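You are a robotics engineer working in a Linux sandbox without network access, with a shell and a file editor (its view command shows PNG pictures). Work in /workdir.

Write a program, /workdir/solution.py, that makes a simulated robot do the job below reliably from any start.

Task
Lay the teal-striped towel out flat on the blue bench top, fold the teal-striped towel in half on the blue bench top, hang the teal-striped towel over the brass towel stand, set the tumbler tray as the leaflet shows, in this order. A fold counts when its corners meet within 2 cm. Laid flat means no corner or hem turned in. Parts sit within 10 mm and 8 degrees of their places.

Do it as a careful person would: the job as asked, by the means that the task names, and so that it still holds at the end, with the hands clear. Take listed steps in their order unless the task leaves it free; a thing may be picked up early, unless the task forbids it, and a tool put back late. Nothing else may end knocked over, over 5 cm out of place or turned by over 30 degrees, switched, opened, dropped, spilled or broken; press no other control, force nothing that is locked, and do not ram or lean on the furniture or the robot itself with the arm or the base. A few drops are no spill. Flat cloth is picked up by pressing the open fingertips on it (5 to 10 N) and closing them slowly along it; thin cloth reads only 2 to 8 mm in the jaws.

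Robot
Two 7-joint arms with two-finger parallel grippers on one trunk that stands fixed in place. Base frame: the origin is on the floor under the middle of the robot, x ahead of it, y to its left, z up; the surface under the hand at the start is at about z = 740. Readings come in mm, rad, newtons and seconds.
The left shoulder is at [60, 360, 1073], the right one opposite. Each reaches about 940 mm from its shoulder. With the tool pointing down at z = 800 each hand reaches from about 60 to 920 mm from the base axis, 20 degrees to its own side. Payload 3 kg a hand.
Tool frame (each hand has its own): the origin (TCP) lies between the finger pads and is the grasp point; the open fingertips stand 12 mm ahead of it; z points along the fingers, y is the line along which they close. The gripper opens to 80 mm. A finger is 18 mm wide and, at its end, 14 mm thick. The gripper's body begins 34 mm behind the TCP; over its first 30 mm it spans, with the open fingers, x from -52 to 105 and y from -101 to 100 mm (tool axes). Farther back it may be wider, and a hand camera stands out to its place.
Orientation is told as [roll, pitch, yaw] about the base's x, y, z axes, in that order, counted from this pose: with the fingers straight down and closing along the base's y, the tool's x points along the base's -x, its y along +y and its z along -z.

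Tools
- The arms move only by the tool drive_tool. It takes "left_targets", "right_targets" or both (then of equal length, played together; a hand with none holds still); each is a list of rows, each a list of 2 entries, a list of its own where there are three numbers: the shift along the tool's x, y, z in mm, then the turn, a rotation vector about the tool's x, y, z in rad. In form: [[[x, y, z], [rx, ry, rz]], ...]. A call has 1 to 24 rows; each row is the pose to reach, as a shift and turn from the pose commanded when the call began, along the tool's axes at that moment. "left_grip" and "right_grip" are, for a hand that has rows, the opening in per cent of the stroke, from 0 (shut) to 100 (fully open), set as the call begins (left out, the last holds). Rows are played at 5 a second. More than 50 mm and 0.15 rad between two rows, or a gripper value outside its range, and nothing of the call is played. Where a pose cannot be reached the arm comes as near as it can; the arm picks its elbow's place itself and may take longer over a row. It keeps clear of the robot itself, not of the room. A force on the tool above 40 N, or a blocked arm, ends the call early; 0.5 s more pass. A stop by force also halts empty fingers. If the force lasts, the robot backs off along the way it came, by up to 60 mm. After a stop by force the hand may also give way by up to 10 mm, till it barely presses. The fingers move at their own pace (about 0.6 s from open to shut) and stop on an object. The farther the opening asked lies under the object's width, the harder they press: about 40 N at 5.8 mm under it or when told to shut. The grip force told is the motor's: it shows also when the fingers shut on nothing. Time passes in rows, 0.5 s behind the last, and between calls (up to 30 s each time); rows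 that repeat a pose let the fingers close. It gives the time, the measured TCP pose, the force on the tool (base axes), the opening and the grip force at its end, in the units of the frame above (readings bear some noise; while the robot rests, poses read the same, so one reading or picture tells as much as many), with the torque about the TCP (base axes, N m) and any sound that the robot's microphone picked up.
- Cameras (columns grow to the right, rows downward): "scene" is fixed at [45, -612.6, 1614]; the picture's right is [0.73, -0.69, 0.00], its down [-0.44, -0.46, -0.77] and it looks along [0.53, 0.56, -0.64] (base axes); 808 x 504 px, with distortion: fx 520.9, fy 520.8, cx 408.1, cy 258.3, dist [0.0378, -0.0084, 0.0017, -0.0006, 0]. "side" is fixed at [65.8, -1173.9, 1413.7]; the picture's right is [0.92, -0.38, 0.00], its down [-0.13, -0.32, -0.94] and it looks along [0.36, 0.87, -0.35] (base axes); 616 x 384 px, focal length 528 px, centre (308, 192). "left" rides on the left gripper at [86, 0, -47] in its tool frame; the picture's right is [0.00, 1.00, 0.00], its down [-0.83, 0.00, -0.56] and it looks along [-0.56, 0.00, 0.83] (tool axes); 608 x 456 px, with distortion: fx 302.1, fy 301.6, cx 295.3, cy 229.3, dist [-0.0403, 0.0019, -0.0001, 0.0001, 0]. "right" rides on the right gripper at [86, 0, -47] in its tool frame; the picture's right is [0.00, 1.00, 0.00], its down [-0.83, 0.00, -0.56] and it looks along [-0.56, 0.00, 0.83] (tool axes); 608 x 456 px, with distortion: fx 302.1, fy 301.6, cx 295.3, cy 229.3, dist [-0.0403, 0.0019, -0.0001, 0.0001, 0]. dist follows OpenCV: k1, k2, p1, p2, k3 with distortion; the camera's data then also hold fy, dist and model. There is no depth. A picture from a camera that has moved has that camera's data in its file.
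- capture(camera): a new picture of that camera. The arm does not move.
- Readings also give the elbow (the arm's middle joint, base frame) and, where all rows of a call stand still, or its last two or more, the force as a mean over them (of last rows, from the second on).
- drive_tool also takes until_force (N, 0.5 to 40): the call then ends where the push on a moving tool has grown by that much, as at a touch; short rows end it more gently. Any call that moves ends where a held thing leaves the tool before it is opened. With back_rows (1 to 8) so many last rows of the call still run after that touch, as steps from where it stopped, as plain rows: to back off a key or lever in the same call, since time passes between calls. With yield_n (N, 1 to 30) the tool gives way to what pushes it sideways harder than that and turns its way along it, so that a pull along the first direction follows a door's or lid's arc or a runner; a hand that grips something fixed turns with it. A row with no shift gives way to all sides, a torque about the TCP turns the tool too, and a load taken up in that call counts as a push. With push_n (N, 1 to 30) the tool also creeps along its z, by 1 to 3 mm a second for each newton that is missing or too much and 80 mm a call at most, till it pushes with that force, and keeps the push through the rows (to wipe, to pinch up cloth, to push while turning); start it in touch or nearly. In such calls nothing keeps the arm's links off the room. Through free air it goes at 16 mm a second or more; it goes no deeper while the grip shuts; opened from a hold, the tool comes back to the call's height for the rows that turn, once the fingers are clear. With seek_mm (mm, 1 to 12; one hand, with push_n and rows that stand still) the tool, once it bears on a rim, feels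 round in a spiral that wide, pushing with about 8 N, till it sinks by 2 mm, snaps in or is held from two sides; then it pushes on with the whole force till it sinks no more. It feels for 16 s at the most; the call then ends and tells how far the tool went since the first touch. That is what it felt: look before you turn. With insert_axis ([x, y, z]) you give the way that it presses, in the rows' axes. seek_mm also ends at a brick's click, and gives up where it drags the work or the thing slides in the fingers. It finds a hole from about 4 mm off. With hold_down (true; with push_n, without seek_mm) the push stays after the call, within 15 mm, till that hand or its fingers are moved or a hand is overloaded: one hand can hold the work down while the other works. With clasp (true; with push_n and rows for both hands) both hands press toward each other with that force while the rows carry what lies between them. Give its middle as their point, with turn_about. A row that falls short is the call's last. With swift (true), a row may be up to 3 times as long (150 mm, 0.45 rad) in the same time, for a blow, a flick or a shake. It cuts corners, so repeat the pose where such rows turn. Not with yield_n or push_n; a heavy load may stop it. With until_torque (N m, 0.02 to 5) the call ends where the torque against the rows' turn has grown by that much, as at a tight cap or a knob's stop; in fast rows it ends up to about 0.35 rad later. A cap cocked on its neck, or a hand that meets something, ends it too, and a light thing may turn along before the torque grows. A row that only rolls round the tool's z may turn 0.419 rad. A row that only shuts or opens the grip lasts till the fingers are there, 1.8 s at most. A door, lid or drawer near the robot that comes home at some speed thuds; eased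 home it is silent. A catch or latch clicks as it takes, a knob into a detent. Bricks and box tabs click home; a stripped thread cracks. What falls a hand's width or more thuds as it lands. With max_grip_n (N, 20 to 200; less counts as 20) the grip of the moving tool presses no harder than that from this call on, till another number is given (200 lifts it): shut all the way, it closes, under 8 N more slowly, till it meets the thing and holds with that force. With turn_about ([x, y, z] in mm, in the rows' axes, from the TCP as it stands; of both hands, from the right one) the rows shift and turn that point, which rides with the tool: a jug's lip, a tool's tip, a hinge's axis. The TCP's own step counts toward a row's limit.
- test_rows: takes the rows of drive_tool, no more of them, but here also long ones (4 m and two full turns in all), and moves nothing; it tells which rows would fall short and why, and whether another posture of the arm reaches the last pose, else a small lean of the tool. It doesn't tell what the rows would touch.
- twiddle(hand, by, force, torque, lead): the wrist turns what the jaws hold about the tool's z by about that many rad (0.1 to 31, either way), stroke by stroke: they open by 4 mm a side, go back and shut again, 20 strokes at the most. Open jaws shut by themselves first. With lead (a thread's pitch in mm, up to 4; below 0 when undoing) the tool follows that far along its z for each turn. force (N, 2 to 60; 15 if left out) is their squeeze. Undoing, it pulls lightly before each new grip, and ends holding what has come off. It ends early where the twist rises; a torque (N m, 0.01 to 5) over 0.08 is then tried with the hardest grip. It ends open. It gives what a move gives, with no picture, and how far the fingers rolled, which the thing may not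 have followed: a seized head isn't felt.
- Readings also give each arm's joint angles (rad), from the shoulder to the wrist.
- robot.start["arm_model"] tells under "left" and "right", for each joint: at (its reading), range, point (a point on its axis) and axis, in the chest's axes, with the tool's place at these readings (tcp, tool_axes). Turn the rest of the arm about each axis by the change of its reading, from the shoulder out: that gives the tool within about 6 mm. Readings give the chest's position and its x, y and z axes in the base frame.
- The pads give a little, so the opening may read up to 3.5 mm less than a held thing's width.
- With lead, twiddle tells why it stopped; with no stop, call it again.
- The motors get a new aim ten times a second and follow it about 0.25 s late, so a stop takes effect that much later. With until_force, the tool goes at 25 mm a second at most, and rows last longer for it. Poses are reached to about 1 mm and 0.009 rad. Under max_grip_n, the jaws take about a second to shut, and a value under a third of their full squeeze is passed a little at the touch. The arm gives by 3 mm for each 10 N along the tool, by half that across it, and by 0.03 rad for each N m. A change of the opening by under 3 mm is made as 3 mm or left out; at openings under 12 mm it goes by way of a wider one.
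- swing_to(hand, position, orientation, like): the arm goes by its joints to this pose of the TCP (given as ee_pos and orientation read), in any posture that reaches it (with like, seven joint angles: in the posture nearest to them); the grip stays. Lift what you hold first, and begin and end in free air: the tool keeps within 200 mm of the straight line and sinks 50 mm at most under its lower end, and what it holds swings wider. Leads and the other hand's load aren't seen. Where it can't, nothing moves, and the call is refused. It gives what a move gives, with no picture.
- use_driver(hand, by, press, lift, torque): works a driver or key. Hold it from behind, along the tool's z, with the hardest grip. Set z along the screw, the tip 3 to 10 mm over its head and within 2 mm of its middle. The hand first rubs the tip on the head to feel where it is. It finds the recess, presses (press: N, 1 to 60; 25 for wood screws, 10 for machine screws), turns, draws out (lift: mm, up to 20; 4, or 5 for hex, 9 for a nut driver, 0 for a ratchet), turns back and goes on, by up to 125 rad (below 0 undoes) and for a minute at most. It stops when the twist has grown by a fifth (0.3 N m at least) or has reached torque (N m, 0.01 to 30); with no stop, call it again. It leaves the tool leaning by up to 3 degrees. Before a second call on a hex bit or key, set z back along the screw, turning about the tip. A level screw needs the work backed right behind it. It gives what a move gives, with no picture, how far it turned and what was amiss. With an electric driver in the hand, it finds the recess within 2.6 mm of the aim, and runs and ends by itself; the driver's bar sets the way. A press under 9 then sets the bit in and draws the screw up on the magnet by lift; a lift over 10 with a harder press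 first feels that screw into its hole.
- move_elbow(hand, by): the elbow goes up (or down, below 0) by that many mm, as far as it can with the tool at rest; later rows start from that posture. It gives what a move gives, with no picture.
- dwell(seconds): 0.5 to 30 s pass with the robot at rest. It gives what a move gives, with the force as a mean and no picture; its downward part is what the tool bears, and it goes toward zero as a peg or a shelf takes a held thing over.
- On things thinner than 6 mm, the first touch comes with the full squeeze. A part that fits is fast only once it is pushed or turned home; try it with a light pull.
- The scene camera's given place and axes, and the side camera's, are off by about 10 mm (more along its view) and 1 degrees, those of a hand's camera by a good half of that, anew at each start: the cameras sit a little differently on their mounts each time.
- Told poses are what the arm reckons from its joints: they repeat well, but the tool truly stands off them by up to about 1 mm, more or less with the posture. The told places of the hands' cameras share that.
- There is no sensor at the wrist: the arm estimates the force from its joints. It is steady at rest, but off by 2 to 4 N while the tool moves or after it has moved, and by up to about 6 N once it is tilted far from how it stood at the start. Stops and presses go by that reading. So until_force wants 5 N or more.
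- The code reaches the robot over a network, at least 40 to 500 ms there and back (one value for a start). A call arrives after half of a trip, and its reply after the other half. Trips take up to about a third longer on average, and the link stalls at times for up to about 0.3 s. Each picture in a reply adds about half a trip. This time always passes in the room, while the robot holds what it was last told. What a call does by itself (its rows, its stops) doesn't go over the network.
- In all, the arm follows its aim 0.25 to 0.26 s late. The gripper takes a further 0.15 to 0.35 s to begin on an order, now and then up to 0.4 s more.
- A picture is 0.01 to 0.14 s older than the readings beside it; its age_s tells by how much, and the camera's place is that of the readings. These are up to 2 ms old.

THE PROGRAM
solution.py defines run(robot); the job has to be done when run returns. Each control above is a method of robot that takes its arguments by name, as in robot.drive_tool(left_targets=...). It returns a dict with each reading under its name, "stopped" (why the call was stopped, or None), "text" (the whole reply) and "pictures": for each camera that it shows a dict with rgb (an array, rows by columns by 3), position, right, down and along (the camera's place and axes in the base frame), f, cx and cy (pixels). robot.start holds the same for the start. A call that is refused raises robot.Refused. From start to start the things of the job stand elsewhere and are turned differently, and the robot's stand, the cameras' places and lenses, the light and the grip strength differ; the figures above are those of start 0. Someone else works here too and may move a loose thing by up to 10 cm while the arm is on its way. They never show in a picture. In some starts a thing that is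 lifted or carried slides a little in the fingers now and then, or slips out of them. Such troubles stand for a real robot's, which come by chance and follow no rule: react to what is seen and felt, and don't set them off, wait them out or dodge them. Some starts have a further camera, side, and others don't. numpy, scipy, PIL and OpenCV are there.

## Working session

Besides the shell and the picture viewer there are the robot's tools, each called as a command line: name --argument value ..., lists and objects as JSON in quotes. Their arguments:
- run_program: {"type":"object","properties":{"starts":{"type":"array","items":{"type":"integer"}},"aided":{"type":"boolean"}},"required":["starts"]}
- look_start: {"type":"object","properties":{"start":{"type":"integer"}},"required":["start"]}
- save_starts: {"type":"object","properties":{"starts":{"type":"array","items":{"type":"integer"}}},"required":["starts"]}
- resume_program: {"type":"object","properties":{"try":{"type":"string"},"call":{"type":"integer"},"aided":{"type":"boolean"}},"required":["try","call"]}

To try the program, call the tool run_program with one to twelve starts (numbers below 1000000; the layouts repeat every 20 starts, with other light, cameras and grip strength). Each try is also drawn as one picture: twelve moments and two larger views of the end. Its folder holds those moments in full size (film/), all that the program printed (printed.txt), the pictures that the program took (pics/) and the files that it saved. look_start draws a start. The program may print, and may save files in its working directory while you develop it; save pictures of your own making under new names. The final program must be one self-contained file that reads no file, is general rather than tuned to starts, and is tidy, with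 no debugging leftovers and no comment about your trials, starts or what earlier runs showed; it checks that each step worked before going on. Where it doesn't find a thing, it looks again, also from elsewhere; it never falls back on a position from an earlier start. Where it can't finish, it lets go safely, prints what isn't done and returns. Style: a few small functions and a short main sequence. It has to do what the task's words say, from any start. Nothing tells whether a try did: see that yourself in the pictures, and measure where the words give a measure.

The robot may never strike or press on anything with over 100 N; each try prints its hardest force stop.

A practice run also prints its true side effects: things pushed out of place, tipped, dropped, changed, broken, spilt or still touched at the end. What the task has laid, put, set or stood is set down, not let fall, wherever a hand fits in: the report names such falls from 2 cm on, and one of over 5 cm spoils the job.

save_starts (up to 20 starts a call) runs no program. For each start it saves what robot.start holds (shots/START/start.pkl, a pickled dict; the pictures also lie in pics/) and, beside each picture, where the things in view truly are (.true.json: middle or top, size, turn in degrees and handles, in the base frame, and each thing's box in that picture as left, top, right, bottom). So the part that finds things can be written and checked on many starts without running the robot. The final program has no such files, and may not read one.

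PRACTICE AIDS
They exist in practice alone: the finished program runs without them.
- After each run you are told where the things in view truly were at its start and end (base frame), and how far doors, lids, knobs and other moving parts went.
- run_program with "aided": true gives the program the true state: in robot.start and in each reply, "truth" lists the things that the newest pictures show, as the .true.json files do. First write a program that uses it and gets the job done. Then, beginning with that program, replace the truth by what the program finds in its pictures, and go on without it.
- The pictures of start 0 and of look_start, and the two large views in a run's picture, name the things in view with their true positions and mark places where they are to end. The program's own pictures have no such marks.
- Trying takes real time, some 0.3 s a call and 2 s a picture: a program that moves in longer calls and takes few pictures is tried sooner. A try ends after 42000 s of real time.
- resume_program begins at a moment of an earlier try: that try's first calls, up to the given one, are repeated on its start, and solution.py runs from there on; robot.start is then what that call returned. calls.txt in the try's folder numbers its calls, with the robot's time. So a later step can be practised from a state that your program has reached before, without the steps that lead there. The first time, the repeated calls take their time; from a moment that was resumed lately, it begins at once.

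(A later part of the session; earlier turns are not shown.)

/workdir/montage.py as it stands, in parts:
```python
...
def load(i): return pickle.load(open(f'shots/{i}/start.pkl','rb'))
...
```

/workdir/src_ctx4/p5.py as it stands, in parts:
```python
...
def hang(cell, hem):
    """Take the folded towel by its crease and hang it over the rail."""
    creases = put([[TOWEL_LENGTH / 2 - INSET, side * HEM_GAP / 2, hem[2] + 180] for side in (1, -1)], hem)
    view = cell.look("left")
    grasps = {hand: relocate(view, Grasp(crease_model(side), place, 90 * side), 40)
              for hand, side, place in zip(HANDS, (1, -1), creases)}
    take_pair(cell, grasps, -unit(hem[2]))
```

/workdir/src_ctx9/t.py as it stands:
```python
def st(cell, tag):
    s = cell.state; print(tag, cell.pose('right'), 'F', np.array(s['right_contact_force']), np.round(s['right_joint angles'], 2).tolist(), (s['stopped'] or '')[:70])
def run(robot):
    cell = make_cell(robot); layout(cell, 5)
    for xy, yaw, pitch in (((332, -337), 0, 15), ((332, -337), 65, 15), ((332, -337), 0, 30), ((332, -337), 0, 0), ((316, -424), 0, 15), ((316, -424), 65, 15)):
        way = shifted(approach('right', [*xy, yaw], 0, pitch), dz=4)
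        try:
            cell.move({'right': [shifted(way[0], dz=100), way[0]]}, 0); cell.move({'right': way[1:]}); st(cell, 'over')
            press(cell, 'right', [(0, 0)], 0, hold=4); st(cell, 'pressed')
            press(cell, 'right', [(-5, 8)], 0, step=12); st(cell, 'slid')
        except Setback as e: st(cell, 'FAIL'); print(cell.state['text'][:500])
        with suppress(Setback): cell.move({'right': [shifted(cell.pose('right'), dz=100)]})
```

```bash
cd /workdir && cat src/p4.py
```

```text
# ------------------------------------------------------------ handling cloth

# A place of the towel to pinch: how it looks, the hand's yaw against the place's, the fingers'
# opening before the pinch and how far the hand moves along the place's x while they shut.
Grasp = namedtuple("Grasp", "model place turn opening drag", defaults=(36, 0))
# One hand's way as it trails the towel toward its own side: y, height and the hand's pitch.
TRAIL = [(-130, 570, -45), (130, 320, -15), (160, 100, 0)]


def both(place, along, z, gap, left=(0, 0), right=(0, 0)):
    """Poses of both hands, `gap` apart across a place's x, cameras outward, with (roll, pitch)."""
    spots = put([[along, gap / 2, z], [along, -gap / 2, z]], place)
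    return np.array([[*spots[0], *left, place[2] - 90], [*spots[1], *right, place[2] + 90]])


def split(waypoints, names=HANDS):
    return dict(zip(names, np.swapaxes(waypoints, 0, 1)))


def held(cell):
    """The place midway between the hands, and the gap between them."""
    left, right = cell.poses()[:, :2]
    return np.array([*(left + right) / 2, wrap(bearing(left - right) - 90)]), np.linalg.norm(left - right)


def path_room(cell, waypoints, opening=20):
    paths = split(between(waypoints, 30))
    return min(cell.clearance(hand, paths[hand], opening, ["tray"]) for hand in HANDS)


def carry(cell, waypoints, step=30, **options):
    """Move both hands, which must still hold the towel afterwards."""
    touched = cell.move(split(waypoints), step=step, **options)
    if min(map(cell.width, HANDS)) < 1:
        raise Setback("the towel slipped out of the fingers")
    return touched


def approach(hand, place, turn=0, pitch=0):
    """The hand's way down to cloth that lies at a place, ending just over it."""
    height = CLOTH + 9 * abs(np.sin(np.radians(pitch)))
    tips = hand_pose(place, height, wrap(place[2] + turn, MID_YAW[hand]), pitch)
    return np.array([backed_off(tips, distance) for distance in (112, 50, 17)])


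def press(cell, hand, shifts, opening, **options):
    """Keep the fingertips pressed straight down while they move by these shifts. One jolt, as
    they meet something hard, is let pass."""
    pose = cell.pose(hand)
    path = {hand: [shifted(pose, *shift) for shift in shifts]}
    options.update(push_n=7, insert_axis=(-axes_of(pose)[2]).tolist())
    with suppress(Setback):
        return cell.move(path, opening, **options)
    cell.move(path, opening, **options)


def relocate(view, grasp, span):
    place, fit = locate([view], grasp.model, grasp.place, span, 24)
    if fit < 0.5:
        raise Setback("the towel is not where it was seen")
    return grasp._replace(place=place)


def inward(view, place):
    """The direction from a place at the towel's edge to its bulk."""
    circle = ring(40, CLOTH)
    return unit(bearing(shown([view], "cloth", circle + [*place[:2], 0]) @ circle))


def close_on(cell, hand, way, grasp):
    """Go down to the cloth and shut the fingers along it; tells whether they hold it."""
    cell.move({hand: way[1:2]})
    cell.move({hand: way[2:]}, step=5, until_force=10)
    press(cell, hand, [(0, 0)], grasp.opening, hold=2)
    press(cell, hand, [grasp.drag * unit(grasp.place[2])], 0, step=6, hold=3, max_grip_n=200)
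    if cell.width(hand) > 1.5:
        cell.pinching.add(hand)
        return True
    DEBUG(cell, "missed", hand, cell.pose(hand), grasp.place)
    cell.move({hand: [backed_off(cell.pose(hand), 40)]}, grasp.opening)
    return False


def pinch(cell, hand, grasp, pitches=(0, 10, 20, 30), twists=(0, 20, -20)):
    """Pinch the cloth after a close look at it. A leaning hand takes it farther from its edge;
    so does one that has missed, which also bears more on its outer finger."""
    misses = 0
    for _ in range(6):
        ways = [approach(hand, grasp.place, grasp.turn + twist, pitch) for twist in twists for pitch in pitches]
        way = cell.go(hand, ways, grasp.opening, "pinch the towel", ["tray"], 12)
        view = cell.look(hand)
        expected, grasp = grasp.place, relocate(view, grasp, 30)
        dx, dy, turn = grasp.place - expected
        if np.hypot(dx, dy) < 12 and abs(turn) < 15:
            bulk, (pitch, yaw) = inward(view, grasp.place), way[0, 4:]
            way = shifted(way, *((4 * misses + 7 * ramp(pitch, 10, 30)) * bulk))
            if close_on(cell, hand, way + [dx, dy, 0, 4 * misses * bulk @ unit(yaw + 90), 0, turn], grasp):
                return
            misses += 1
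    raise Setback("the fingers did not catch the towel")


def slide(cell, hand, strokes, opening, z=CLOTH, turns=(0, -25, 25, -65, 65, -105, 105)):
    """Press the fingertips on something flat and draw them along the first stroke that has room."""
    def way(stroke, turn, pitch):
        downs = [shifted(approach(hand, [*spot, MID_YAW[hand]], turn, pitch), dz=z - CLOTH) for spot in stroke]
        return np.array([*downs[0], *(down[-1] for down in downs[1:]), downs[-1][0]])

    ways = [way(stroke, turn, pitch) for stroke in strokes for turn in turns for pitch in (0, 15, 30, 42)]
    way = cell.go(hand, ways, opening, "slide it", ["tray", "mat"], 10)
    cell.move({hand: way[1:3]})
    press(cell, hand, [(0, 0)], opening, hold=4)
    press(cell, hand, (way[3:-1] - way[2])[:, :2], opening, step=12)
    cell.move({hand: way[-1:]})


def pinch_loose(cell, hand, grasp):
    """Pinch cloth that lies loosely, along either thread; if the hand has no room, draw the cloth clear."""
    for _ in range(3):
        with suppress(OutOfReach):
            return pinch(cell, hand, grasp, twists=(0, 90, -90, 20, -20, 70, -70))
        shift = 50 * unit(bearing(free_middle(cell) + [40, 0, 0] - grasp.place))
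        spots = put([[along, 0, 0] for along in (0, 25, 50)], grasp.place)[:, :2]
        slide(cell, hand, [(spot, spot + shift) for spot in spots], 0)
        grasp = grasp._replace(place=grasp.place + [*shift, 0])
    raise Setback("there is no room to pinch the towel")


def release(cell, outward, names=HANDS):
    """Let go of corners so that they fall outward, and rise."""
    away = shifted(cell.poses(names), *(22 * outward))
    cell.pinching -= set(names)
    with suppress(OutOfReach):
        cell.move(split([away], names), 44, step=5)
        cell.move(split([shifted(away, dz=35)], names))


def trail(cell, hand):
    """Let the towel hang from one hand and lay it across the bench, its lowest corner first."""
    side, cell.towel = SIDE[hand], free_middle(cell)
    cell.park(OTHER[hand])
    way = [hand_pose(cell.towel[:2] + [0, side * y], BENCH + z, -90 * side, pitch) for y, z, pitch in TRAIL]
    if cell.pose(hand)[2] < BENCH + 90:
        cell.move({hand: [backed_off(cell.pose(hand), 90)]})
    cell.move({hand: cell.route(hand, way) or way[:1]}, step=30, hold=4)
    cell.move({hand: way[1:]}, step=20)


def put_down(cell, names):
    """Lower the cloth in these hands to the bench and let go of it."""
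    poses = cell.poses(names)
    poses[:, 2] = CLOTH + 28
    cell.move(split([poses], names), step=5, until_force=8)
    release(cell, -unit(0), names)


def lay_down(cell):
    """After a setback: lay what the hands still hold of the towel on the free part of the bench."""
    names = [hand for hand in HANDS if hand in cell.pinching and cell.width(hand) > 1]
    if not names:
        return
    heights = cell.poses(names)[:, 2] - BENCH
    if heights.max() > 120 and len(names) == 1:
        trail(cell, names[0])
    elif heights.max() > 120:
        cell.towel, gap = free_middle(cell), min(held(cell)[1], 300)
        cell.move(split([shifted(cell.poses(), dz=max(400 - heights.min(), 0)),
                         both(cell.towel, 120, BENCH + 400, gap), both(cell.towel, -30, BENCH + 100, gap)]), step=25)
    put_down(cell, names)


# ------------------------------------------------------------ laying it flat

# The towel's own frame has x across it and y along it. Its corners by their signs:
CORNERS = NEAR_LEFT, NEAR_RIGHT, FAR_LEFT, FAR_RIGHT = (-1, 1), (-1, -1), (1, 1), (1, -1)
HALF_TOWEL = np.array([TOWEL_WIDTH, TOWEL_LENGTH]) / 2
BLUNT = 12                                 # a corner that lacks more of its tip is turned in
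# The hands' way as they lay the towel down toward the robot: x in its frame, z and their lean back.
LAY = [(185, 1030, 20), (145, 1002, 20), (20, 885, 10), (-75, 800, 0), (-103, 772, 0)]
# The opened fingers' shifts after that, which brush the edge flat: in x, inward and in z.
SWEEP = [(-25, 4, -8), (-52, 7, -10), (-28, 7, 35)]


def side_of(corner):
    return -corner[0] * corner[1]


def find_corner(view, make_model, corner, middle, span=240):
    """The best match for one corner of a towel that lies round a spot, if possible with its hem aside."""
    guess = np.array([*(middle[:2] + [0, 100 * corner[1]]), -90 * corner[1] - 12])
    for turn in (32, 80):
        match = locate([view], make_model(side_of(corner)), guess, span, turn)
        if match.score > 0.6:
            break
    return match


def slack(spots):
    """For each corner and each other one, the shift away from it that a flat towel calls for."""
    flat = np.array(CORNERS) * (HALF_TOWEL - INSET)
    spans = spots[:, None] - spots
    lengths = np.linalg.norm(spans, axis=2)
    short = np.maximum(np.linalg.norm(flat[:, None] - flat, axis=2) - lengths, 0)
    return spans * (short / np.maximum(lengths, 1))[..., None]


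def bluntness(view, place, side):
    """How much is missing from the tip of a corner that ought to be square."""
    ticks = np.arange(-18, 60, 1.5)
    points = put(patch(side, ticks, ticks), place)
    mask = (shown([view], "cloth", points) > 0.5).reshape(len(ticks), -1)
    parts = cv2.connectedComponents(cv2.morphologyEx(mask.astype(np.uint8), cv2.MORPH_CLOSE, None))[1].ravel()
    cloth = points[parts == np.bincount(parts, mask.ravel()).argmax(), :2]
    u, v = (cloth @ -unit(place[2] + turn + np.arange(-20, 21, 4)) for turn in (0, 90 * side))
    return (u.max(0) + v.max(0) - (u + v).max(0)).min()


def bench_room(cell, places, without=()):
    """How far the flat towel, at each place, keeps from the things on the bench and from its edge."""
    points = cell.obstacles(without)
    offsets = points[None, points[:, 2] < BENCH + 45, :2] - places[:, None, :2]
    local = np.stack([(offsets * unit(places[:, 2] + turn).T[:, None]).sum(-1) for turn in (0, 90)], -1)
    to_edge = put(outline(*HALF_TOWEL, 0, 2), places)[..., 0].min(1) - cell.front
    return np.minimum(box_distance(local, -HALF_TOWEL, HALF_TOWEL).min(1), to_edge)


def lay_path(cell, place, gap=434):
    """The left hand leans away from the rail, the right one from its own shoulder, as far as needed."""
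    left, right = both(place, LAY[-1][0], 0, gap)[:, :2]
    left_pitch = np.interp(cell.places["stand"][1] - left[1], [75, 92, 112, 132], [45, 35, 20, 0])
    right_pitch = np.interp(np.linalg.norm(right - SHOULDER["right"][:2]), [250, 320], [30, 0])
    return [both(place, along, z, gap, (lean, left_pitch), (-lean, right_pitch)) for along, z, lean in LAY]


def sweep_path(poses):
    left, right = poses
    return [np.array([shifted(left, dx, -dy, dz), shifted(right, dx, dy, dz)]) for dx, dy, dz in SWEEP]


def plan_flat(cell, lift):
    """The place to lay the towel, between the stand and the other things. After a lift by its
    diagonal, the end next to the stand must leave room for a hand."""
    def path(place):
        poses = lay_path(cell, place)
        return poses + (sweep_path(poses[-1]) if lift == "edge" else [shifted(poses[-1], -22, 0, dz) for dz in (0, 35)])
    beside = cell.places["stand"][1] - TOWEL_LENGTH / 2
    places = lattice(cell.front + np.arange(170, 275, 10), beside - np.arange(50, 150, 5), [0])
    cramp = np.linalg.norm(places[:, :2] - [130, 220] - SHOULDER["right"][:2], axis=1)
    merit = (0.5 * np.minimum(bench_room(cell, places), 25) + np.minimum(bench_room(cell, places, ["tray"]), 15)
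             + 0.2 * np.minimum(cramp, 290) - 0.05 * places[:, 0] - 0.05 * abs(places[:, 1] - beside + 90)
             - (lift == "diagonal") * 5 * np.maximum(places[:, 1] - beside + 85, 0))
    return choose(places[np.argsort(-merit)], lambda place: path_room(cell, path(place)),
                  lambda place: cell.reaches(split(path(place))), "lay the towel out", enough=8)


def bare_right_corner(cell, spot):
    """The grasp at the towel's right corner, which is drawn out if pleats lie on it."""
    for tries_left in (2, 1, 0):
        view = peek(cell, "right", spot)
        place, fit = find_corner(view, tip_model, NEAR_RIGHT, spot[:2] + [0, 140], 160)
        if fit < 0.5:
            raise Setback("the towel's second corner does not show")
        tip = put(patch(-1, [18], [1]), place)[0, :2]
        spot = np.maximum(tip + 45 * unit(place[2] + 90), [cell.front + 12, -np.inf])
        if not tries_left or score([view], [stripe_cue(-1, (20, 28, 36, 44))], place) > 0.25:
            return Grasp(tip_model(-1), place, 0)
        slide(cell, "right", [(tip, spot)], 0, turns=place[2] - MID_YAW["right"] + np.array([-90, -65, 90, 0]))


def take_near_edge(cell, view, middle):
    """Pinch the left corner and draw it aside, out of the right hand's way; pinch the right corner."""
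    left, right = (find_corner(view, tip_model, corner, middle) for corner in (NEAR_LEFT, NEAR_RIGHT))
    if left.score < 0.5:
        raise Setback("no corner of the towel shows")
    pinch_loose(cell, "left", Grasp(tip_model(1), left.place, 0))
    y = cell.places["stand"][1] - 145
    apart = right.score > 0.6 and np.linalg.norm((right.place - left.place)[:2]) > 60
    other = right.place if apart else np.array([cell.front + 100, y - 300])
    x = max(left.place[0], 340, other[0] + np.sqrt(max(250 ** 2 - (y - other[1]) ** 2, 0)))
    cell.move({"left": [backed_off(cell.pose("left"), 40), hand_pose([x, y], BENCH + 90, -90)]}, step=25)
    pinch(cell, "right", bare_right_corner(cell, other))


def spread(cell, place):
    """Lift the towel by the two ends in the hands, stretch it and lay it down at a place."""
    clear = np.array([backed_off(pose, 60) for pose in cell.poses()])
    high = np.array([[np.clip(x, 380, 680), min(y, cell.places["stand"][1] - 150), max(z, BENCH + 280), *turn]
                     for x, y, z, *turn in clear])
    carry(cell, [clear, high, both(place, 100, BENCH + 380, np.clip(held(cell)[1], 250, 390))])
    taut = carry(cell, [both(place, 100, BENCH + 380, 442)], step=5, until_force=10)
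    if held(cell)[1] < 400:
        raise Setback("the hands hold too short a piece of the towel")
    path = lay_path(cell, place, held(cell)[1] - 10 * taut - 4)
    carry(cell, path[:1], hold=2)
    carry(cell, path[1:], step=20)


def sweep_off(cell):
    """Let go of an edge that was pinched from its far side, and would stay turned in."""
    poses = cell.poses()
    *brush, up = sweep_path(poses)
    cell.move(split([poses]), max(map(cell.width, HANDS)) + 12, hold=2)
    cell.pinching.clear()
    cell.move(split(brush), step=6)
    cell.move(split([up]), 44)


def end_grasp(place, turn=0):
    return Grasp(end_model(), place, turn, 44)


def take_any_end(cell, view):
    """Pinch whatever sticks out of the heap; tells with which hand."""
    for place, fit in search([view], end_model(), bench_spots(cell)[::3], range(0, 360, 20), 4):
        hand = "left" if place[1] > 60 else "right"
        if fit > 0.5:
            with suppress(Setback):
                cell.park(OTHER[hand])
                pinch(cell, hand, end_grasp(place, wrap(place[2], MID_YAW[hand], 180) - place[2]))
                return hand
    raise Setback("no end of the towel could be taken")


def take_lowest_corner(cell, hand):
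    """Trail the towel from the other hand, and pinch the corner that hung lowest."""
    trail(cell, OTHER[hand])
    guess = np.array([*(cell.towel[:2] + [0, 110 * SIDE[hand]]), -90 * SIDE[hand]])
    place, fit = locate([peek(cell, hand, guess)], end_model(), guess, 150, 60)
    if fit < 0.5:
        raise Setback("the towel's end does not show")
    pinch_loose(cell, hand, end_grasp(place))


def take_diagonal(cell, view):
    """Get two opposite corners of any heap into the hands. Spread by them, the towel bares a long edge."""
    hand = take_any_end(cell, view)
    take_lowest_corner(cell, OTHER[hand])
    put_down(cell, [hand])
    take_lowest_corner(cell, hand)


def stripe_shown(view, place, side):
    """How many pixels show of the broad stripe that begins near a corner."""
    parts = cv2.connectedComponents((view.maps["teal"] > 0.5).astype(np.uint8))[1]
    pixels = view.pixels(put(patch(side, range(56, 84, 3)), place))
    columns, rows = np.clip(pixels, 0, np.flip(parts.shape) - 1).astype(int).T
    return max((np.sum(parts == part) for part in set(parts[rows, columns]) - {0}), default=0)


def find_long_edge(cell, view):
    """The left and right grasp at a long edge with an open corner, if there is one. The more of
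    a corner's broad stripe shows, the less lies on top of it."""
    edges = []
    for side, ahead in itertools.product((1, -1), (-90, 90)):
        for place, fit in search([view], corner_model(side, 2.2), bench_spots(cell), ahead + np.arange(-54, 55, 6), 2):
            guess = put([[TOWEL_LENGTH - 2 * INSET - 10, 0, place[2] + 180]], place)[0]
            corner, end = (locate([view], model, guess, 120, 48) for model in (corner_model(-side, 2.2), end_model()))
            cloth = shown([view], "cloth", rod([*place[:2], CLOTH], [*end.place[:2], CLOTH], 30)).mean()
            DEBUG(cell, "edge", side, place, "%.2f %.2f %.2f %.2f" % (fit, corner.score, end.score, cloth), stripe_shown(view, place, side), stripe_shown(view, corner.place, -side))
            if min(fit, end.score, cloth) > 0.55:
                square = corner.score > 0.7
                second = Grasp(tip_model(-side), corner.place, 0) if square else end_grasp(end.place)
                stripes = (fit * stripe_shown(view, place, side)
                           + square * corner.score * stripe_shown(view, corner.place, -side))
                edges.append((stripes, [Grasp(tip_model(side), place, 0), second][::-np.sign(ahead)]))
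    return max(edges, key=lambda edge: edge[0])[1] if edges else None


def untuck(cell, spots, index, size):
    """Stroke the towel inward beside a corner that is turned under, so that it rolls out, and back."""
    inward = unit(cell.towel[2] + bearing(-np.array(CORNERS[index])))
    tip = spots[index ^ 1] + spots[index ^ 2] - spots[index ^ 3] - INSET * np.sqrt(2) * inward
    starts = [tip + (1.5 * size + extra) * inward for extra in (38, 60, 90)]
    slide(cell, HANDS[index % 2], [(start, start + (1.5 * size + 15) * inward, start) for start in starts], 0)


def smooth(cell, hand, spot, pull):
    """Draw a corner outward until the ridge behind it is gone, pressing as near it as there is room."""
    shift, along = pull * (1 + 6 / np.linalg.norm(pull)), unit(bearing(pull))
    shift[0] = max(shift[0], cell.front + 15 - spot[0])
    aside = unit(wrap(bearing(pull) + 90, bearing(cell.towel[:2] - spot), 180))
    starts = [spot + off * aside - back * along for off in (0, 25, 50, 80) for back in (0, 15, 30, 60)]
    slide(cell, hand, [(start, start + shift) for start in starts], 0)


def slide_clear(cell, place):
    """Draw the flat towel off what it lies on, as far as the stand allows; tells whether it did."""
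    shifts = lattice(range(-20, 21, 5), range(0, 81, 5), [0])
    room = bench_room(cell, place + shifts)
    free = bench_room(cell, place + shifts, set(cell.bodies) - {"stand"}) > 6
    best = np.argmax(np.minimum(room, 6) - 0.05 * np.linalg.norm(shifts, axis=1) + 100 * free)
    needed = bench_room(cell, place[None])[0] < min(-4, room[best] - 12)
    if needed:
        spots = put([[0, along, 0] for along in (215, 190, 160)], place)[:, :2]
        slide(cell, "left", [(spot, spot + shifts[best, :2]) for spot in spots], 70)
    return needed


def touch_up(cell, spots, blunt):
    """Tells whether an outspread towel lies quite flat and free; if not, mends its worst flaw."""
    cell.towel = np.array([*spots.mean(0), bearing(np.array(CORNERS)[:, 1] @ spots) - 90])
    short = np.linalg.norm(slack(spots), axis=2)
    pulls = slack(spots)[range(4), short.argmax(1)]
    overhang = cell.front + INSET - 2 - spots[:2, 0]
    if overhang.max() > 0:
        worst = overhang.argmax()
        return smooth(cell, HANDS[worst], spots[worst + 2], np.array([overhang[worst] + 12, 0]))
    worst = blunt.argmax()
    if blunt[worst] > BLUNT:
        return untuck(cell, spots, worst, max(blunt[worst], short[worst].max()))
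    if short.max() < 10:
        return not slide_clear(cell, cell.towel)
    room = np.linalg.norm(cell.obstacles(["tray"])[:, None, :2] - spots - pulls, axis=2).min(0)
    merit = short.sum(1) + np.minimum(room, 50) - [0, 0, 5, 5] - 1000 * (short.max(1) < 10)
    worst = merit.argmax()
    return smooth(cell, HANDS[worst % 2], spots[worst], pulls[worst])


def lay_anew(cell, view):
    """Lift the towel and lay it down: an untouched heap by its two near corners, any other by a
    long edge or, if none shows or that has not helped, by a diagonal."""
    untouched = not cell.lifts and cell.setbacks < 2
    edge = not untouched and cell.lifts[-2:] != ["edge", "edge"] and find_long_edge(cell, view)
    lift = "corners" if untouched else "edge" if edge else "diagonal"
    place, cell.touch_ups = plan_flat(cell, lift), 0
    if untouched:
        take_near_edge(cell, view, cell.towel)
    cell.lifts.append(lift)
    if lift == "diagonal":
        take_diagonal(cell, view)
    for hand, grasp in zip(HANDS, edge or ()):
        pinch_loose(cell, hand, grasp)
    cell.towel = place
    spread(cell, place)
    return sweep_off(cell) if edge else release(cell, -unit(0))


def flat_step(cell):
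    """Tells whether the towel lies flat; if not, does the next thing toward that."""
    view = overview(cell, cell.towel)
    places, fits = map(np.array, zip(*(find_corner(view, corner_model, corner, cell.towel) for corner in CORNERS)))
    short = np.linalg.norm(slack(places[:, :2]), axis=2)
    DEBUG(cell, 'flat', np.round(fits, 2).tolist(), short.max(1), places[:, :2].ravel())
    if fits.min() > 0.45 and short.max() < (90 if cell.touch_ups < 6 else 10):
        blunt = np.array([bluntness(view, place, side_of(corner)) for place, corner in zip(places, CORNERS)])
        DEBUG(cell, 'blunt', blunt)
        edge_turned_under = max(short[0, 2], short[1, 3]) > 30 + 2 * blunt.max()
        if not edge_turned_under:
            cell.touch_ups += 1
            with suppress(OutOfReach):
                return touch_up(cell, places[:, :2], blunt)
    return lay_anew(cell, view)
```

```bash
cd /workdir && cat src/p5.py src/dev.py src/t_job.py src/t.py; ls runs/068_start606 runs/068_start606/pics | head -120; cat tmp/pp.py
```

```text
# ---------------------------------------------------------------- folding it

HEM_GAP = TOWEL_WIDTH - 2 * INSET
# The hands' way as they lift the hem: the shares of their shift and turn, least x, z, the share of their lean.
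TURN = [(0, 0.1, 400, 850, 0.7), (0.1, 0.3, 430, 910, 0), (0.6, 0.6, 430, 1170, 0), (1, 1, 430, 1235, 0)]
# The hands' way (x from the lower hem, z) as they lay the towel away from the robot and fold it back.
FOLD = [(-45, 1235), (-40, 1212), (50, 1186), (100, 1146), (280, 980)]
FOLD_BACK = [(215, 930), (115, 860)]
FOLD_END = [(56, 800), (32, 774)]
GIVE_WAY = np.array([6, 20, 45, -18, 0, 0])  # the left hand leans out of the right arm's way


def find_hem(cell):
    """The grasps at the two corners of the flat towel's right hem."""
    guess = put([[0, -160, 0]], cell.towel)[0]
    view = overview(cell, guess, 420)
    near, far = (find_corner(view, corner_model, corner, guess, 200) for corner in (NEAR_RIGHT, FAR_RIGHT))
    if min(near.score, far.score) < 0.45 or abs(np.linalg.norm(near.place[:2] - far.place[:2]) - HEM_GAP) > 30:
        raise Setback("the towel's hem was not found")
    yaw = bearing(far.place - near.place)
    cell.towel = np.array([*(near.place + far.place)[:2] / 2 + (HALF_TOWEL[1] - INSET) * unit(yaw + 90), yaw])
    return Grasp(corner_model(-1), near.place, -90, drag=16), Grasp(corner_model(1), far.place, 90)


def hem_shift(cell, near, far):
    """The least slide of the towel that gives both hands room at its hem; None if it needs none."""
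    def room(shift):
        left = approach("left", near.place + shift, near.turn)
        right = approach("right", far.place + shift, far.turn, 10)
        return min(cell.clearance("left", [*left, left[-1] + GIVE_WAY], near.opening, ["tray"]),
                   cell.clearance("right", right, far.opening, ["tray"]))
    back = np.linspace(0, np.clip(near.place[0] - cell.front - 15, 0, 120), 9)
    shifts = lattice(-back, range(0, 221, 20), [0])
    rooms = np.array([room(shift) for shift in shifts])
    best = np.argmax(np.minimum(rooms, 25) - 0.02 * np.linalg.norm(shifts, axis=1))
    return shifts[best, :2] if rooms[0] < min(12, rooms[best] - 5) else None


def turn_path(cell, place):
    """Lift the towel by its hem and turn it until the hem faces the robot."""
    start, end = held(cell)[0], np.array([*put([[FOLD[0][0], 0, 0]], place)[0, :2], place[2]])
    leans = cell.poses()[:, 3:5]
    waypoints = []
    for moved, turned, least_x, z, lean in TURN:
        middle = start + (end - start) * [moved, moved, turned]
        middle[0] = max(middle[0], least_x)
        waypoints.append(both(middle, 0, z, HEM_GAP - 12, *leans * lean))
    return waypoints + fold_path(place)[:1]


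def fold_path(place, steps=FOLD):
    return [both(place, along, z, HEM_GAP - 5) for along, z in steps]


def plan_fold(cell):
    """The place for the middle of the lower hem, with room to pinch the crease later."""
    def path(place):
        return fold_path(place, FOLD + FOLD_BACK + [(10, BENCH + 30), (220, BENCH + 20)])
    places = lattice(max(cell.front + 30, 280) + np.arange(0, 81, 20),
                     cell.places["stand"][1] - np.array([295, 275, 315, 335]), [0])
    return choose(places, lambda place: path_room(cell, path(place), 66),
                  lambda place: cell.reaches(split(turn_path(cell, place) + fold_path(place))), "fold the towel")


def hem_corners(views, hem, span):
    """The grasps at the left and right corner of a hem that faces the robot, each from its own view."""
    guesses = put([[INSET, HEM_GAP / 2, hem[2]], [INSET, -HEM_GAP / 2, hem[2]]], hem)
    return [relocate(view, Grasp(corner_model(side), guess, 90 * side), span)
            for view, side, guess in zip(views, (-1, 1), guesses)]


def spots_of(grasps):
    return np.array([grasp.place[:2] for grasp in grasps])


def hem_place(grasps):
    left, right = spots_of(grasps)
    yaw = bearing(left - right) - 90
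    return np.array([*((left + right) / 2 - INSET * unit(yaw)), yaw])


def lay_lower_half(cell):
    """Lay the lower half of the held towel down, anew if its hem is not straight; gives its corners."""
    for _ in range(3):
        hem = plan_fold(cell)
        carry(cell, turn_path(cell, hem), hold=4)
        carry(cell, fold_path(hem), step=42)
        cell.raise_elbow("left")
        carry(cell, fold_path(hem, FOLD_BACK), step=20)
        views = [cell.look(hand) for hand in HANDS]
        with suppress(Setback):
            lower = hem_corners(views, hem, 60)
            blunt = [bluntness(view, grasp.place, side) for view, grasp, side in zip(views, lower, (-1, 1))]
            gap = np.linalg.norm(np.subtract(*spots_of(lower)))
            DEBUG(cell, "lower", hem, hem_place(lower), np.array(blunt), gap.round())
            if max(blunt) < BLUNT and abs(gap - HEM_GAP) < 15:
                return lower
    raise Setback("a corner of the hem stays turned in")


def fold_over(cell):
    """Fold the held hem onto the other, whose corners are noted before they get covered."""
    cell.lower_corners = None
    lower = lay_lower_half(cell)
    cell.towel = hem_place(lower)
    carry(cell, fold_path(cell.towel, FOLD_END), step=15)
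    cell.lower_corners = spots_of(lower)
    release(cell, -unit(cell.towel[2]))


def upper_corners(cell):
    """A view of the folded towel, and the grasps at its two upper corners."""
    view = overview(cell, put([[100, 0, 0]], cell.towel)[0], 380 + 40 * (cell.setbacks % 3))
    return view, hem_corners([view, view], cell.towel, 120)


def check_fold(cell):
    """Tells whether the corners of the fold meet; if not, folds it anew."""
    upper = upper_corners(cell)[1]
    DEBUG(cell, "fold error", (spots_of(upper) - cell.lower_corners).ravel(), cell.towel)
    if np.linalg.norm(spots_of(upper) - cell.lower_corners, axis=1).max() < 16:
        return True
    for hand, grasp in zip(HANDS, upper):
        pinch(cell, hand, grasp)
    return fold_over(cell)


def fold_step(cell):
    """Tells whether the towel lies folded hem to hem; if not, does the next thing toward that."""
    if cell.lower_corners is not None:
        return check_fold(cell)
    near, far = find_hem(cell)
    shift = hem_shift(cell, near, far)
    if shift is not None:
        spot = put([[0, -110, 0]], cell.towel)[0, :2]
        cell.towel = cell.towel + [*shift, 0]
        return slide(cell, "left", [(spot, spot + shift)], 70)
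    pinch(cell, "left", near, (0, 10))
    cell.move({"left": [cell.pose("left") + GIVE_WAY]})
    cell.raise_elbow("left")
    pinch(cell, "right", far, (10, 0, 20))
    return fold_over(cell)


# ---------------------------------------------------------------- hanging it

# The cloth's way over the rail: how far on its near side (-y), z, and the share of the left hand's lean.
DRAPE = [(140, 1180, 0), (-25, 1180, 0), (-16, 1018, 0.15), (20, 1006, 0.4), (48, 976, 0.75), (54, 938, 1)]
RIGHT_ROLL = 75
CREASE_DRAG = {"left": 34, "right": 44}    # gives the upper layer the slack it needs round the rail


def drape_path(cell, gap, lean):
    """Poses in which the cloth leaves both hands' fingertips along one line. At a far stand
    the hands lean away from the robot, for reach."""
    stand = cell.places["stand"]
    far = ramp(stand[0], 560, 710)
    place = stand - [*(15 * far * unit(stand[2])), 90]
    waypoints = []
    for along, z, share in DRAPE:
        poses = both(place, along, z, gap, (-lean * share, far * (20 - 10 * share)), (RIGHT_ROLL, 0))
        poses[1, 5] -= 20 * far
        waypoints.append(np.array([backed_off(pose, 20) for pose in poses]))
    return waypoints


def hang_path(cell, lean):
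    """Lift the towel by its crease, turn it along the rail, drape it and draw back."""
    start, gap = held(cell)
    drape = drape_path(cell, gap - 4, lean)
    lift = both(start, -30, 950, gap - 2)
    end = np.array([*drape[0][:, :2].mean(0), -90])
    turn = [both(start + (end - start) * [1, moved, turned], -20, z, gap - 4, *drape[0][:, 3:5] * turned)
            for moved, turned, z in ((0.2, 0.3, 1100), (0.5, 0.65, 1170))]
    return [lift] + turn + drape + [np.array([backed_off(pose, 70) for pose in drape[-1]])]


def hangs(cell):
    """Whether the towel covers the rail and none of it lies on the bench beside the stand."""
    stand = cell.places["stand"]
    view = overview(cell, stand, 560)
    on, off = lattice(range(-100, 101, 20), [0], [RAIL + 10]), lattice(range(-120, 121, 20), (-130, -90, 90), [CLOTH])
    DEBUG(cell, "hangs %.2f" % score([view], [("cloth", on, off)], stand))
    return score([view], [("cloth", on, off)], stand) > 0.7


def hang_step(cell):
    """Take the folded towel by its crease, drape it over the rail and tell whether it hangs there."""
    view, upper = upper_corners(cell)
    cell.towel = hem = hem_place(upper)
    for hand, side in SIDE.items():
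        place = put([[TOWEL_LENGTH / 2 - CREASE_INSET, side * HEM_GAP / 2, hem[2] + 180]], hem)[0]
        pinch(cell, hand, relocate(view, Grasp(crease_model(side), place, 90 * side, 66, CREASE_DRAG[hand]), 40))
    paths = [hang_path(cell, lean) for lean in (32, 42, 24)]
    path = choose(paths, lambda path: np.inf, lambda path: cell.reaches(split(path)), "hang the towel")
    carry(cell, path[:4], hold=3)
    carry(cell, path[4:5], step=20, hold=4)
    carry(cell, path[5:-1], step=20)
    cell.move(split(path[-2:-1]), 40, hold=4)
    cell.pinching.clear()
    cell.move(split(path[-1:]), step=15)
    return hangs(cell)


# ---- dev
import time, pickle, traceback
np.set_printoptions(precision=0, suppress=True, linewidth=200)
LOG = open('log.txt', 'w')
def say(cell, *a):
    print('[%5.1f]' % cell.state['time_s'], *a, file=LOG, flush=True)
def tell(cell, *a):
    say(cell, *a); print('[%5.1f]' % cell.state['time_s'], *a)
DEBUG = say
def truth(cell, rep):
    for t in rep.get('truth') or []:
        if 'own_corners' in t: say(cell, 'TRUTH', t['own_corners'], t['lies_open'], t['top_z'])
def snap(cell, *cams):
    for c in cams:
        if c == 'side' and 'side' not in cell.cams: c = 'scene'
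        truth(cell, cell.robot.capture(camera=c))
def traced(name, before=(), after=(), show=True):
    f = globals()[name]
    def g(cell, *a, **k):
        snap(cell, *before); t = time.process_time()
        r = f(cell, *a, **k)
        if show: say(cell, name, *[x for x in a if isinstance(x, str)], '' if r is None or isinstance(r, (View, dict)) else r, 'L', cell.pose('left'), cell.width('left'), 'R', cell.pose('right'), cell.width('right'), 'cpu %.1f' % (time.process_time() - t))
        snap(cell, *[a[0] if c == 'hand' else c for c in after])
        return r
    globals()[name] = g
_locate = locate
def locate(views, model, guess, span, turn=0):
    m = _locate(views, model, guess, span, turn); print('    locate', model.material, np.array(guess), span, '->', np.array2string(m.place, precision=1), '%.2f' % m.score, file=LOG, flush=True); return m
def dump(cell, tag, **extra):
    pickle.dump(dict(mounts=cell.mounts, tints=cell.tints, places=cell.places, bodies=cell.bodies, front=cell.front, towel=cell.towel, shapes=cell.shapes, **extra), open(tag + '.pkl', 'wb'))
    say(cell, 'CHECKPOINT', tag)
class Spy:
    def __init__(self, robot): self._r = robot; self.start = robot.start; self.Refused = robot.Refused
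    def __getattr__(self, n):
        f = getattr(self._r, n)
        def g(**k):
            r = f(**k)
            if n == 'test_rows' and 'short' in r['text']: print('    no reach:', r['text'][:260].replace('\n', ' '), file=LOG, flush=True)
            if n == 'drive_tool' and (r['stopped'] or 'sound' in r['text'].lower() or 'heard' in r['text'].lower()): print('    [%.1f] stop/sound:' % r['time_s'], r['stopped'], [l for l in r['text'].split('\n') if 'sound' in l.lower() or 'heard' in l.lower()], file=LOG, flush=True)
            if n in ('drive_tool', 'move_elbow', 'swing_to'):
                for h in HANDS:
                    e, t = np.array(r[h + '_elbow']) - SHOULDER[h], np.array(r[h + '_ee_pos']) - SHOULDER[h]
                    off = e[:2] @ unit(bearing(t) + 90)
                    if POSTURE[0] or abs(off) > 130 and (h + '_targets' in k or k.get('hand') == h): print('    [%.1f] posture' % r['time_s'], n[:4], h, np.array(r[h + '_ee_pos']), np.degrees(r[h + '_orientation']), 'off %.0f' % off, np.round(r[h + '_joint angles'], 1).tolist(), file=LOG, flush=True)
            if r.get('time_s', 0) > LIMIT[0]: raise RuntimeError('dev time limit')
            return r
        return g
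POSTURE, LIMIT = [0], [1300]
def make_cell(robot):
    cell = Cell(Spy(robot)); cell.cams = list(robot.start.get('pictures', {}))
    return cell
def failed(cell, e):
    tb = [f.name for f in traceback.extract_tb(e.__traceback__) if f.name != 'g']
    tell(cell, 'SETBACK', str(e)[:120], '>'.join(tb[1:])); say(cell, traceback.format_exc()); snap(cell, 'side', 'left', 'right')
_search = search
def search(views, model, spots, yaws=(0,), count=1):
    m = _search(views, model, spots, yaws, count)
    if len(yaws) == 24: print('    search', model.material, '->', np.array2string(m[0].place, precision=1), '%.2f' % m[0].score, file=LOG, flush=True)
    return m
def restore(robot, f):
    cell = make_cell(robot); d = pickle.load(open(f, 'rb')) if isinstance(f, str) else f
    for k in 'mounts tints places bodies front shapes towel'.split():
        if k in d: setattr(cell, k, d[k])
    cell.shapes.setdefault('mat', ring(MAT_RADIUS, BENCH + 6)); cell.cams = ['side']
    return cell, d
FAILED = failed
def CHECKPOINT(cell, tag):
    dump(cell, tag); snap(cell, 'side')
_init = Cell.__init__
def _spy_init(self, robot):
    _init(self, robot if isinstance(robot, Spy) else Spy(robot)); self.cams = list(robot.start.get('pictures', {}))
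Cell.__init__ = _spy_init
_run = run
def run(robot):
    try: _run(robot)
    except Exception as e:
        print(traceback.format_exc(), file=LOG, flush=True); print('CRASH', repr(e)[:150], [(f.name, f.lineno) for f in traceback.extract_tb(e.__traceback__)][-4:])
for n in 'plan_flat pinch slide trail spread put_down lay_down untuck smooth take_any_end take_near_edge hem_shift plan_fold pick_up set_down lay_mat stand_up'.split(): traced(n)
_set_tray = set_tray
def set_tray(cell):
    tell(cell, 'towel done', cell.lifts, cell.setbacks); _set_tray(cell); tell(cell, 'tray done', cell.setbacks)
for n in 'pinch'.split(): traced(n, after=('hand',))
def run(robot):
    cell, d = restore(robot, '/workdir/runs/061_start504/fold.pkl'); cell.state = dict(robot.start)
    print(hang_step(cell)); snap(cell, 'side')
runs/068_start606:
calls.txt
film
film.png
flat.pkl
fold.pkl
hang.pkl
log.txt
pics
printed.txt
solution.py
survey.pkl

runs/068_start606/pics:
000_left.json
000_left.png
000_right.json
000_right.png
000_scene.json
000_scene.png
000_side.json
000_side.png
001_left.json
001_left.png
002_right.json
002_right.png
004_left.json
004_left.png
005_right.json
005_right.png
008_left.json
008_left.png
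009_right.json
009_right.png
011_left.json
011_left.png
012_right.json
012_right.png
013_side.json
013_side.png
019_left.json
019_left.png
024_left.json
024_left.png
034_right.json
034_right.png
047_right.json
047_right.png
050_right.json
050_right.png
070_left.json
070_left.png
087_left.json
087_left.png
088_side.json
088_side.png
093_left.json
093_left.png
107_left.json
107_left.png
110_left.json
110_left.png
120_right.json
120_right.png
132_left.json
132_left.png
133_right.json
133_right.png
143_left.json
143_left.png
144_side.json
144_side.png
149_left.json
149_left.png
152_left.json
152_left.png
160_right.json
160_right.png
180_left.json
180_left.png
181_side.json
181_side.png
187_right.json
187_right.png
190_right.json
190_right.png
198_side.json
198_side.png
199_left.json
199_left.png
200_right.json
200_right.png
203_right.json
203_right.png
206_right.json
206_right.png
209_right.json
209_right.png
216_side.json
216_side.png
217_left.json
217_left.png
218_right.json
218_right.png
224_right.json
224_right.png
227_right.json
227_right.png
236_side.json
236_side.png
237_left.json
237_left.png
238_right.json
238_right.png
244_right.json
244_right.png
247_right.json
247_right.png
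254_side.json
254_side.png
import cv2,glob,sys,numpy as np
# pp.py scale cols run:n,n,n run:n
sc,cols=float(sys.argv[1]),int(sys.argv[2]); ims=[]
for a in sys.argv[3:]:
    r,ns=a.split(':')
    for n in ns.split(','):
        f=glob.glob(f'/workdir/runs/{r}/pics/{int(n):03d}_*.png')[0]; im=cv2.resize(cv2.imread(f),(608,456)); cv2.putText(im,r[-3:]+':'+n,(5,22),0,.7,(0,0,255),2); ims.append(im)
while len(ims)%cols: ims.append(ims[0]*0)
cv2.imwrite('/workdir/tmp/s.png',cv2.resize(np.vstack([np.hstack(ims[i:i+cols]) for i in range(0,len(ims),cols)]),None,fx=sc,fy=sc,interpolation=cv2.INTER_AREA))
```

```bash
cd /workdir && python3 tmp/pp.py 0.9 3 068_start606:190,198,203,206,209,218
```

```text
(no output)
```

View /workdir/tmp/s.png

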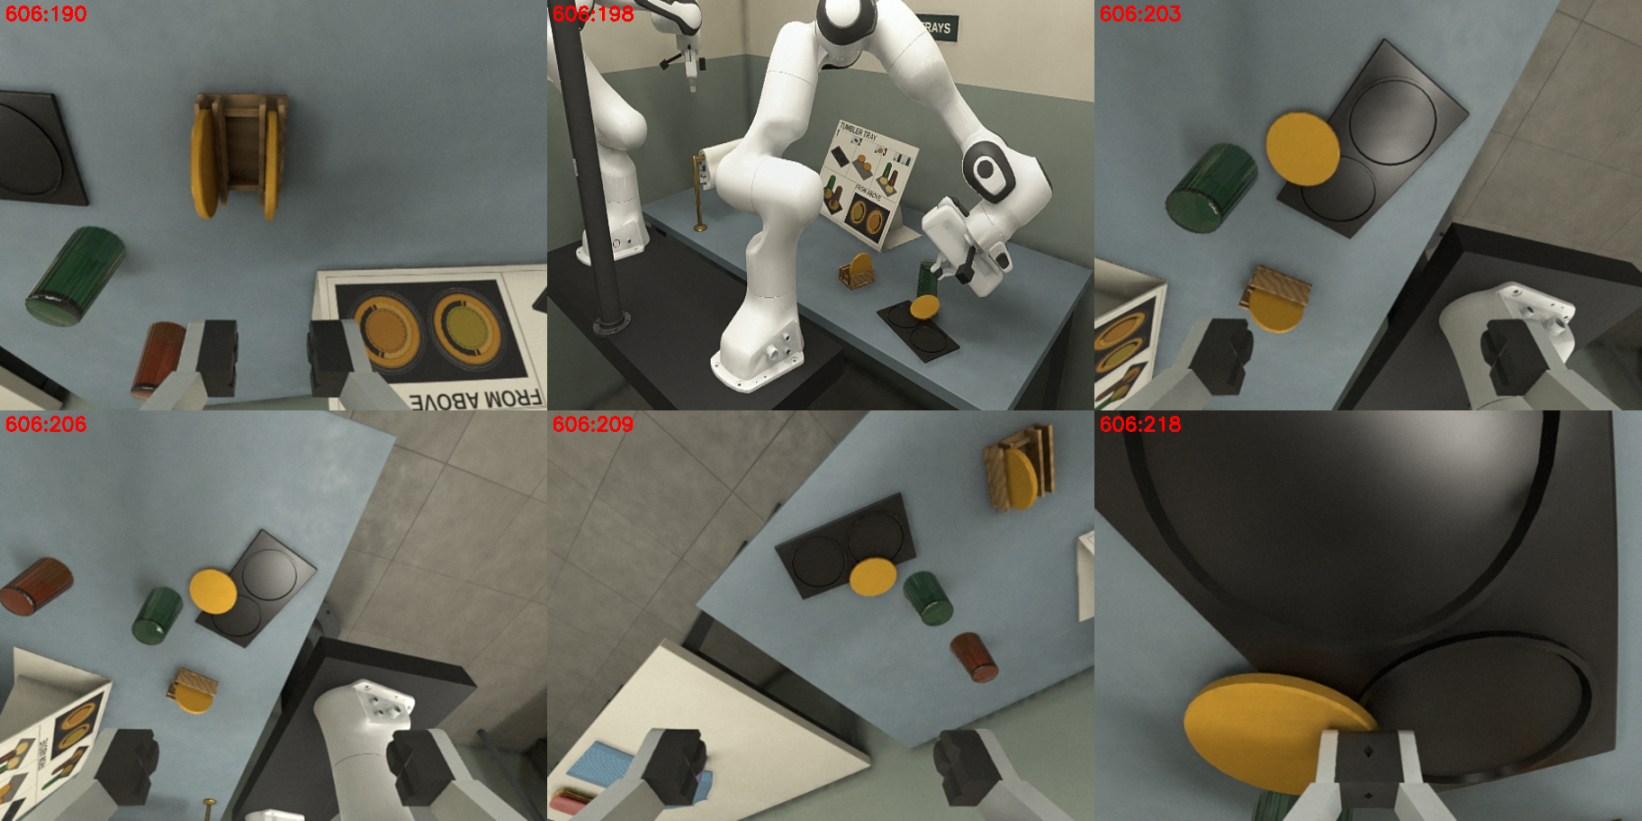

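```bash
cd /workdir && ls runs/068_start606/pics | grep png | tail -32 | tr '\n' ' '; grep -n "no reach" runs/068_start606/log.txt | tail; python3 - <<'E'
import pickle,numpy as np
d=pickle.load(open('runs/068_start606/hang.pkl','rb')); print(d['places'], d['front'])
E
cat runs/068_start606/printed.txt | tail -20
```

```text
227_right.png 236_side.png 237_left.png 238_right.png 244_right.png 247_right.png 254_side.png 255_left.png 256_right.png 261_right.png 264_right.png 277_right.png 280_right.png 283_right.png 287_right.png 288_side.png 289_left.png 290_right.png 293_right.png 297_right.png 301_right.png 304_right.png 305_side.png 306_left.png 307_right.png 310_right.png 313_right.png 316_right.png 320_right.png 321_side.png 322_left.png 323_right.png 16:    no reach: right hand would fall short: row 2, 3 (row 2: the arm would meet the other arm; short by 16.0 mm and 0.227 rad; another posture of the arm reaches the last pose)
28:    no reach: right hand would fall short: row 2, 3, 4, 5, 6 (row 2: the arm would meet the other arm; short by 150.0 mm and 0.262 rad; another posture of the arm reaches the last pose)
{'leaflet': array([ 612.11906208, -107.15579281,  -14.        ]), 'stand': array([458.68414431, 261.25374174,  -0.53479202]), 'tray': array([ 330.16007088, -587.06697573,   69.08232341]), 'rack': array([ 397.83830478, -346.19196158,  -15.85434582]), 'green': array([ 466.33167319, -538.60664504,    0.        ]), 'brown': array([ 642.39985197, -545.00722237,    0.        ])} 216
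[243.0] towel done ['corners'] 0
[260.8] SETBACK stopped in row 14 (right hand): the held thing left the tool; the commanded pose is now the measured one mat_step>lay_mat>set_down>go>move
[282.4] SETBACK stopped in row 3 (right hand): the force on the tool passed its limit at 71 N (the readings are from after the stop); th mat_step>move_fallen_mat>slide>move
[305.3] SETBACK stopped in row 3 (right hand): the force on the tool passed its limit at 40 N (the readings are from after the stop); th mat_step>move_fallen_mat>slide>press>move
[324.5] SETBACK stopped in row 3 (right hand): the force on the tool passed its limit at 131 N (the readings are from after the stop); t mat_step>move_fallen_mat>slide>move
[365.7] SETBACK the tray was not found mat_step>find
[385.1] SETBACK the tray was not found mat_step>find
[402.8] SETBACK the tray was not found mat_step>find
Not done: set the tumbler tray (the tray was not found).
```

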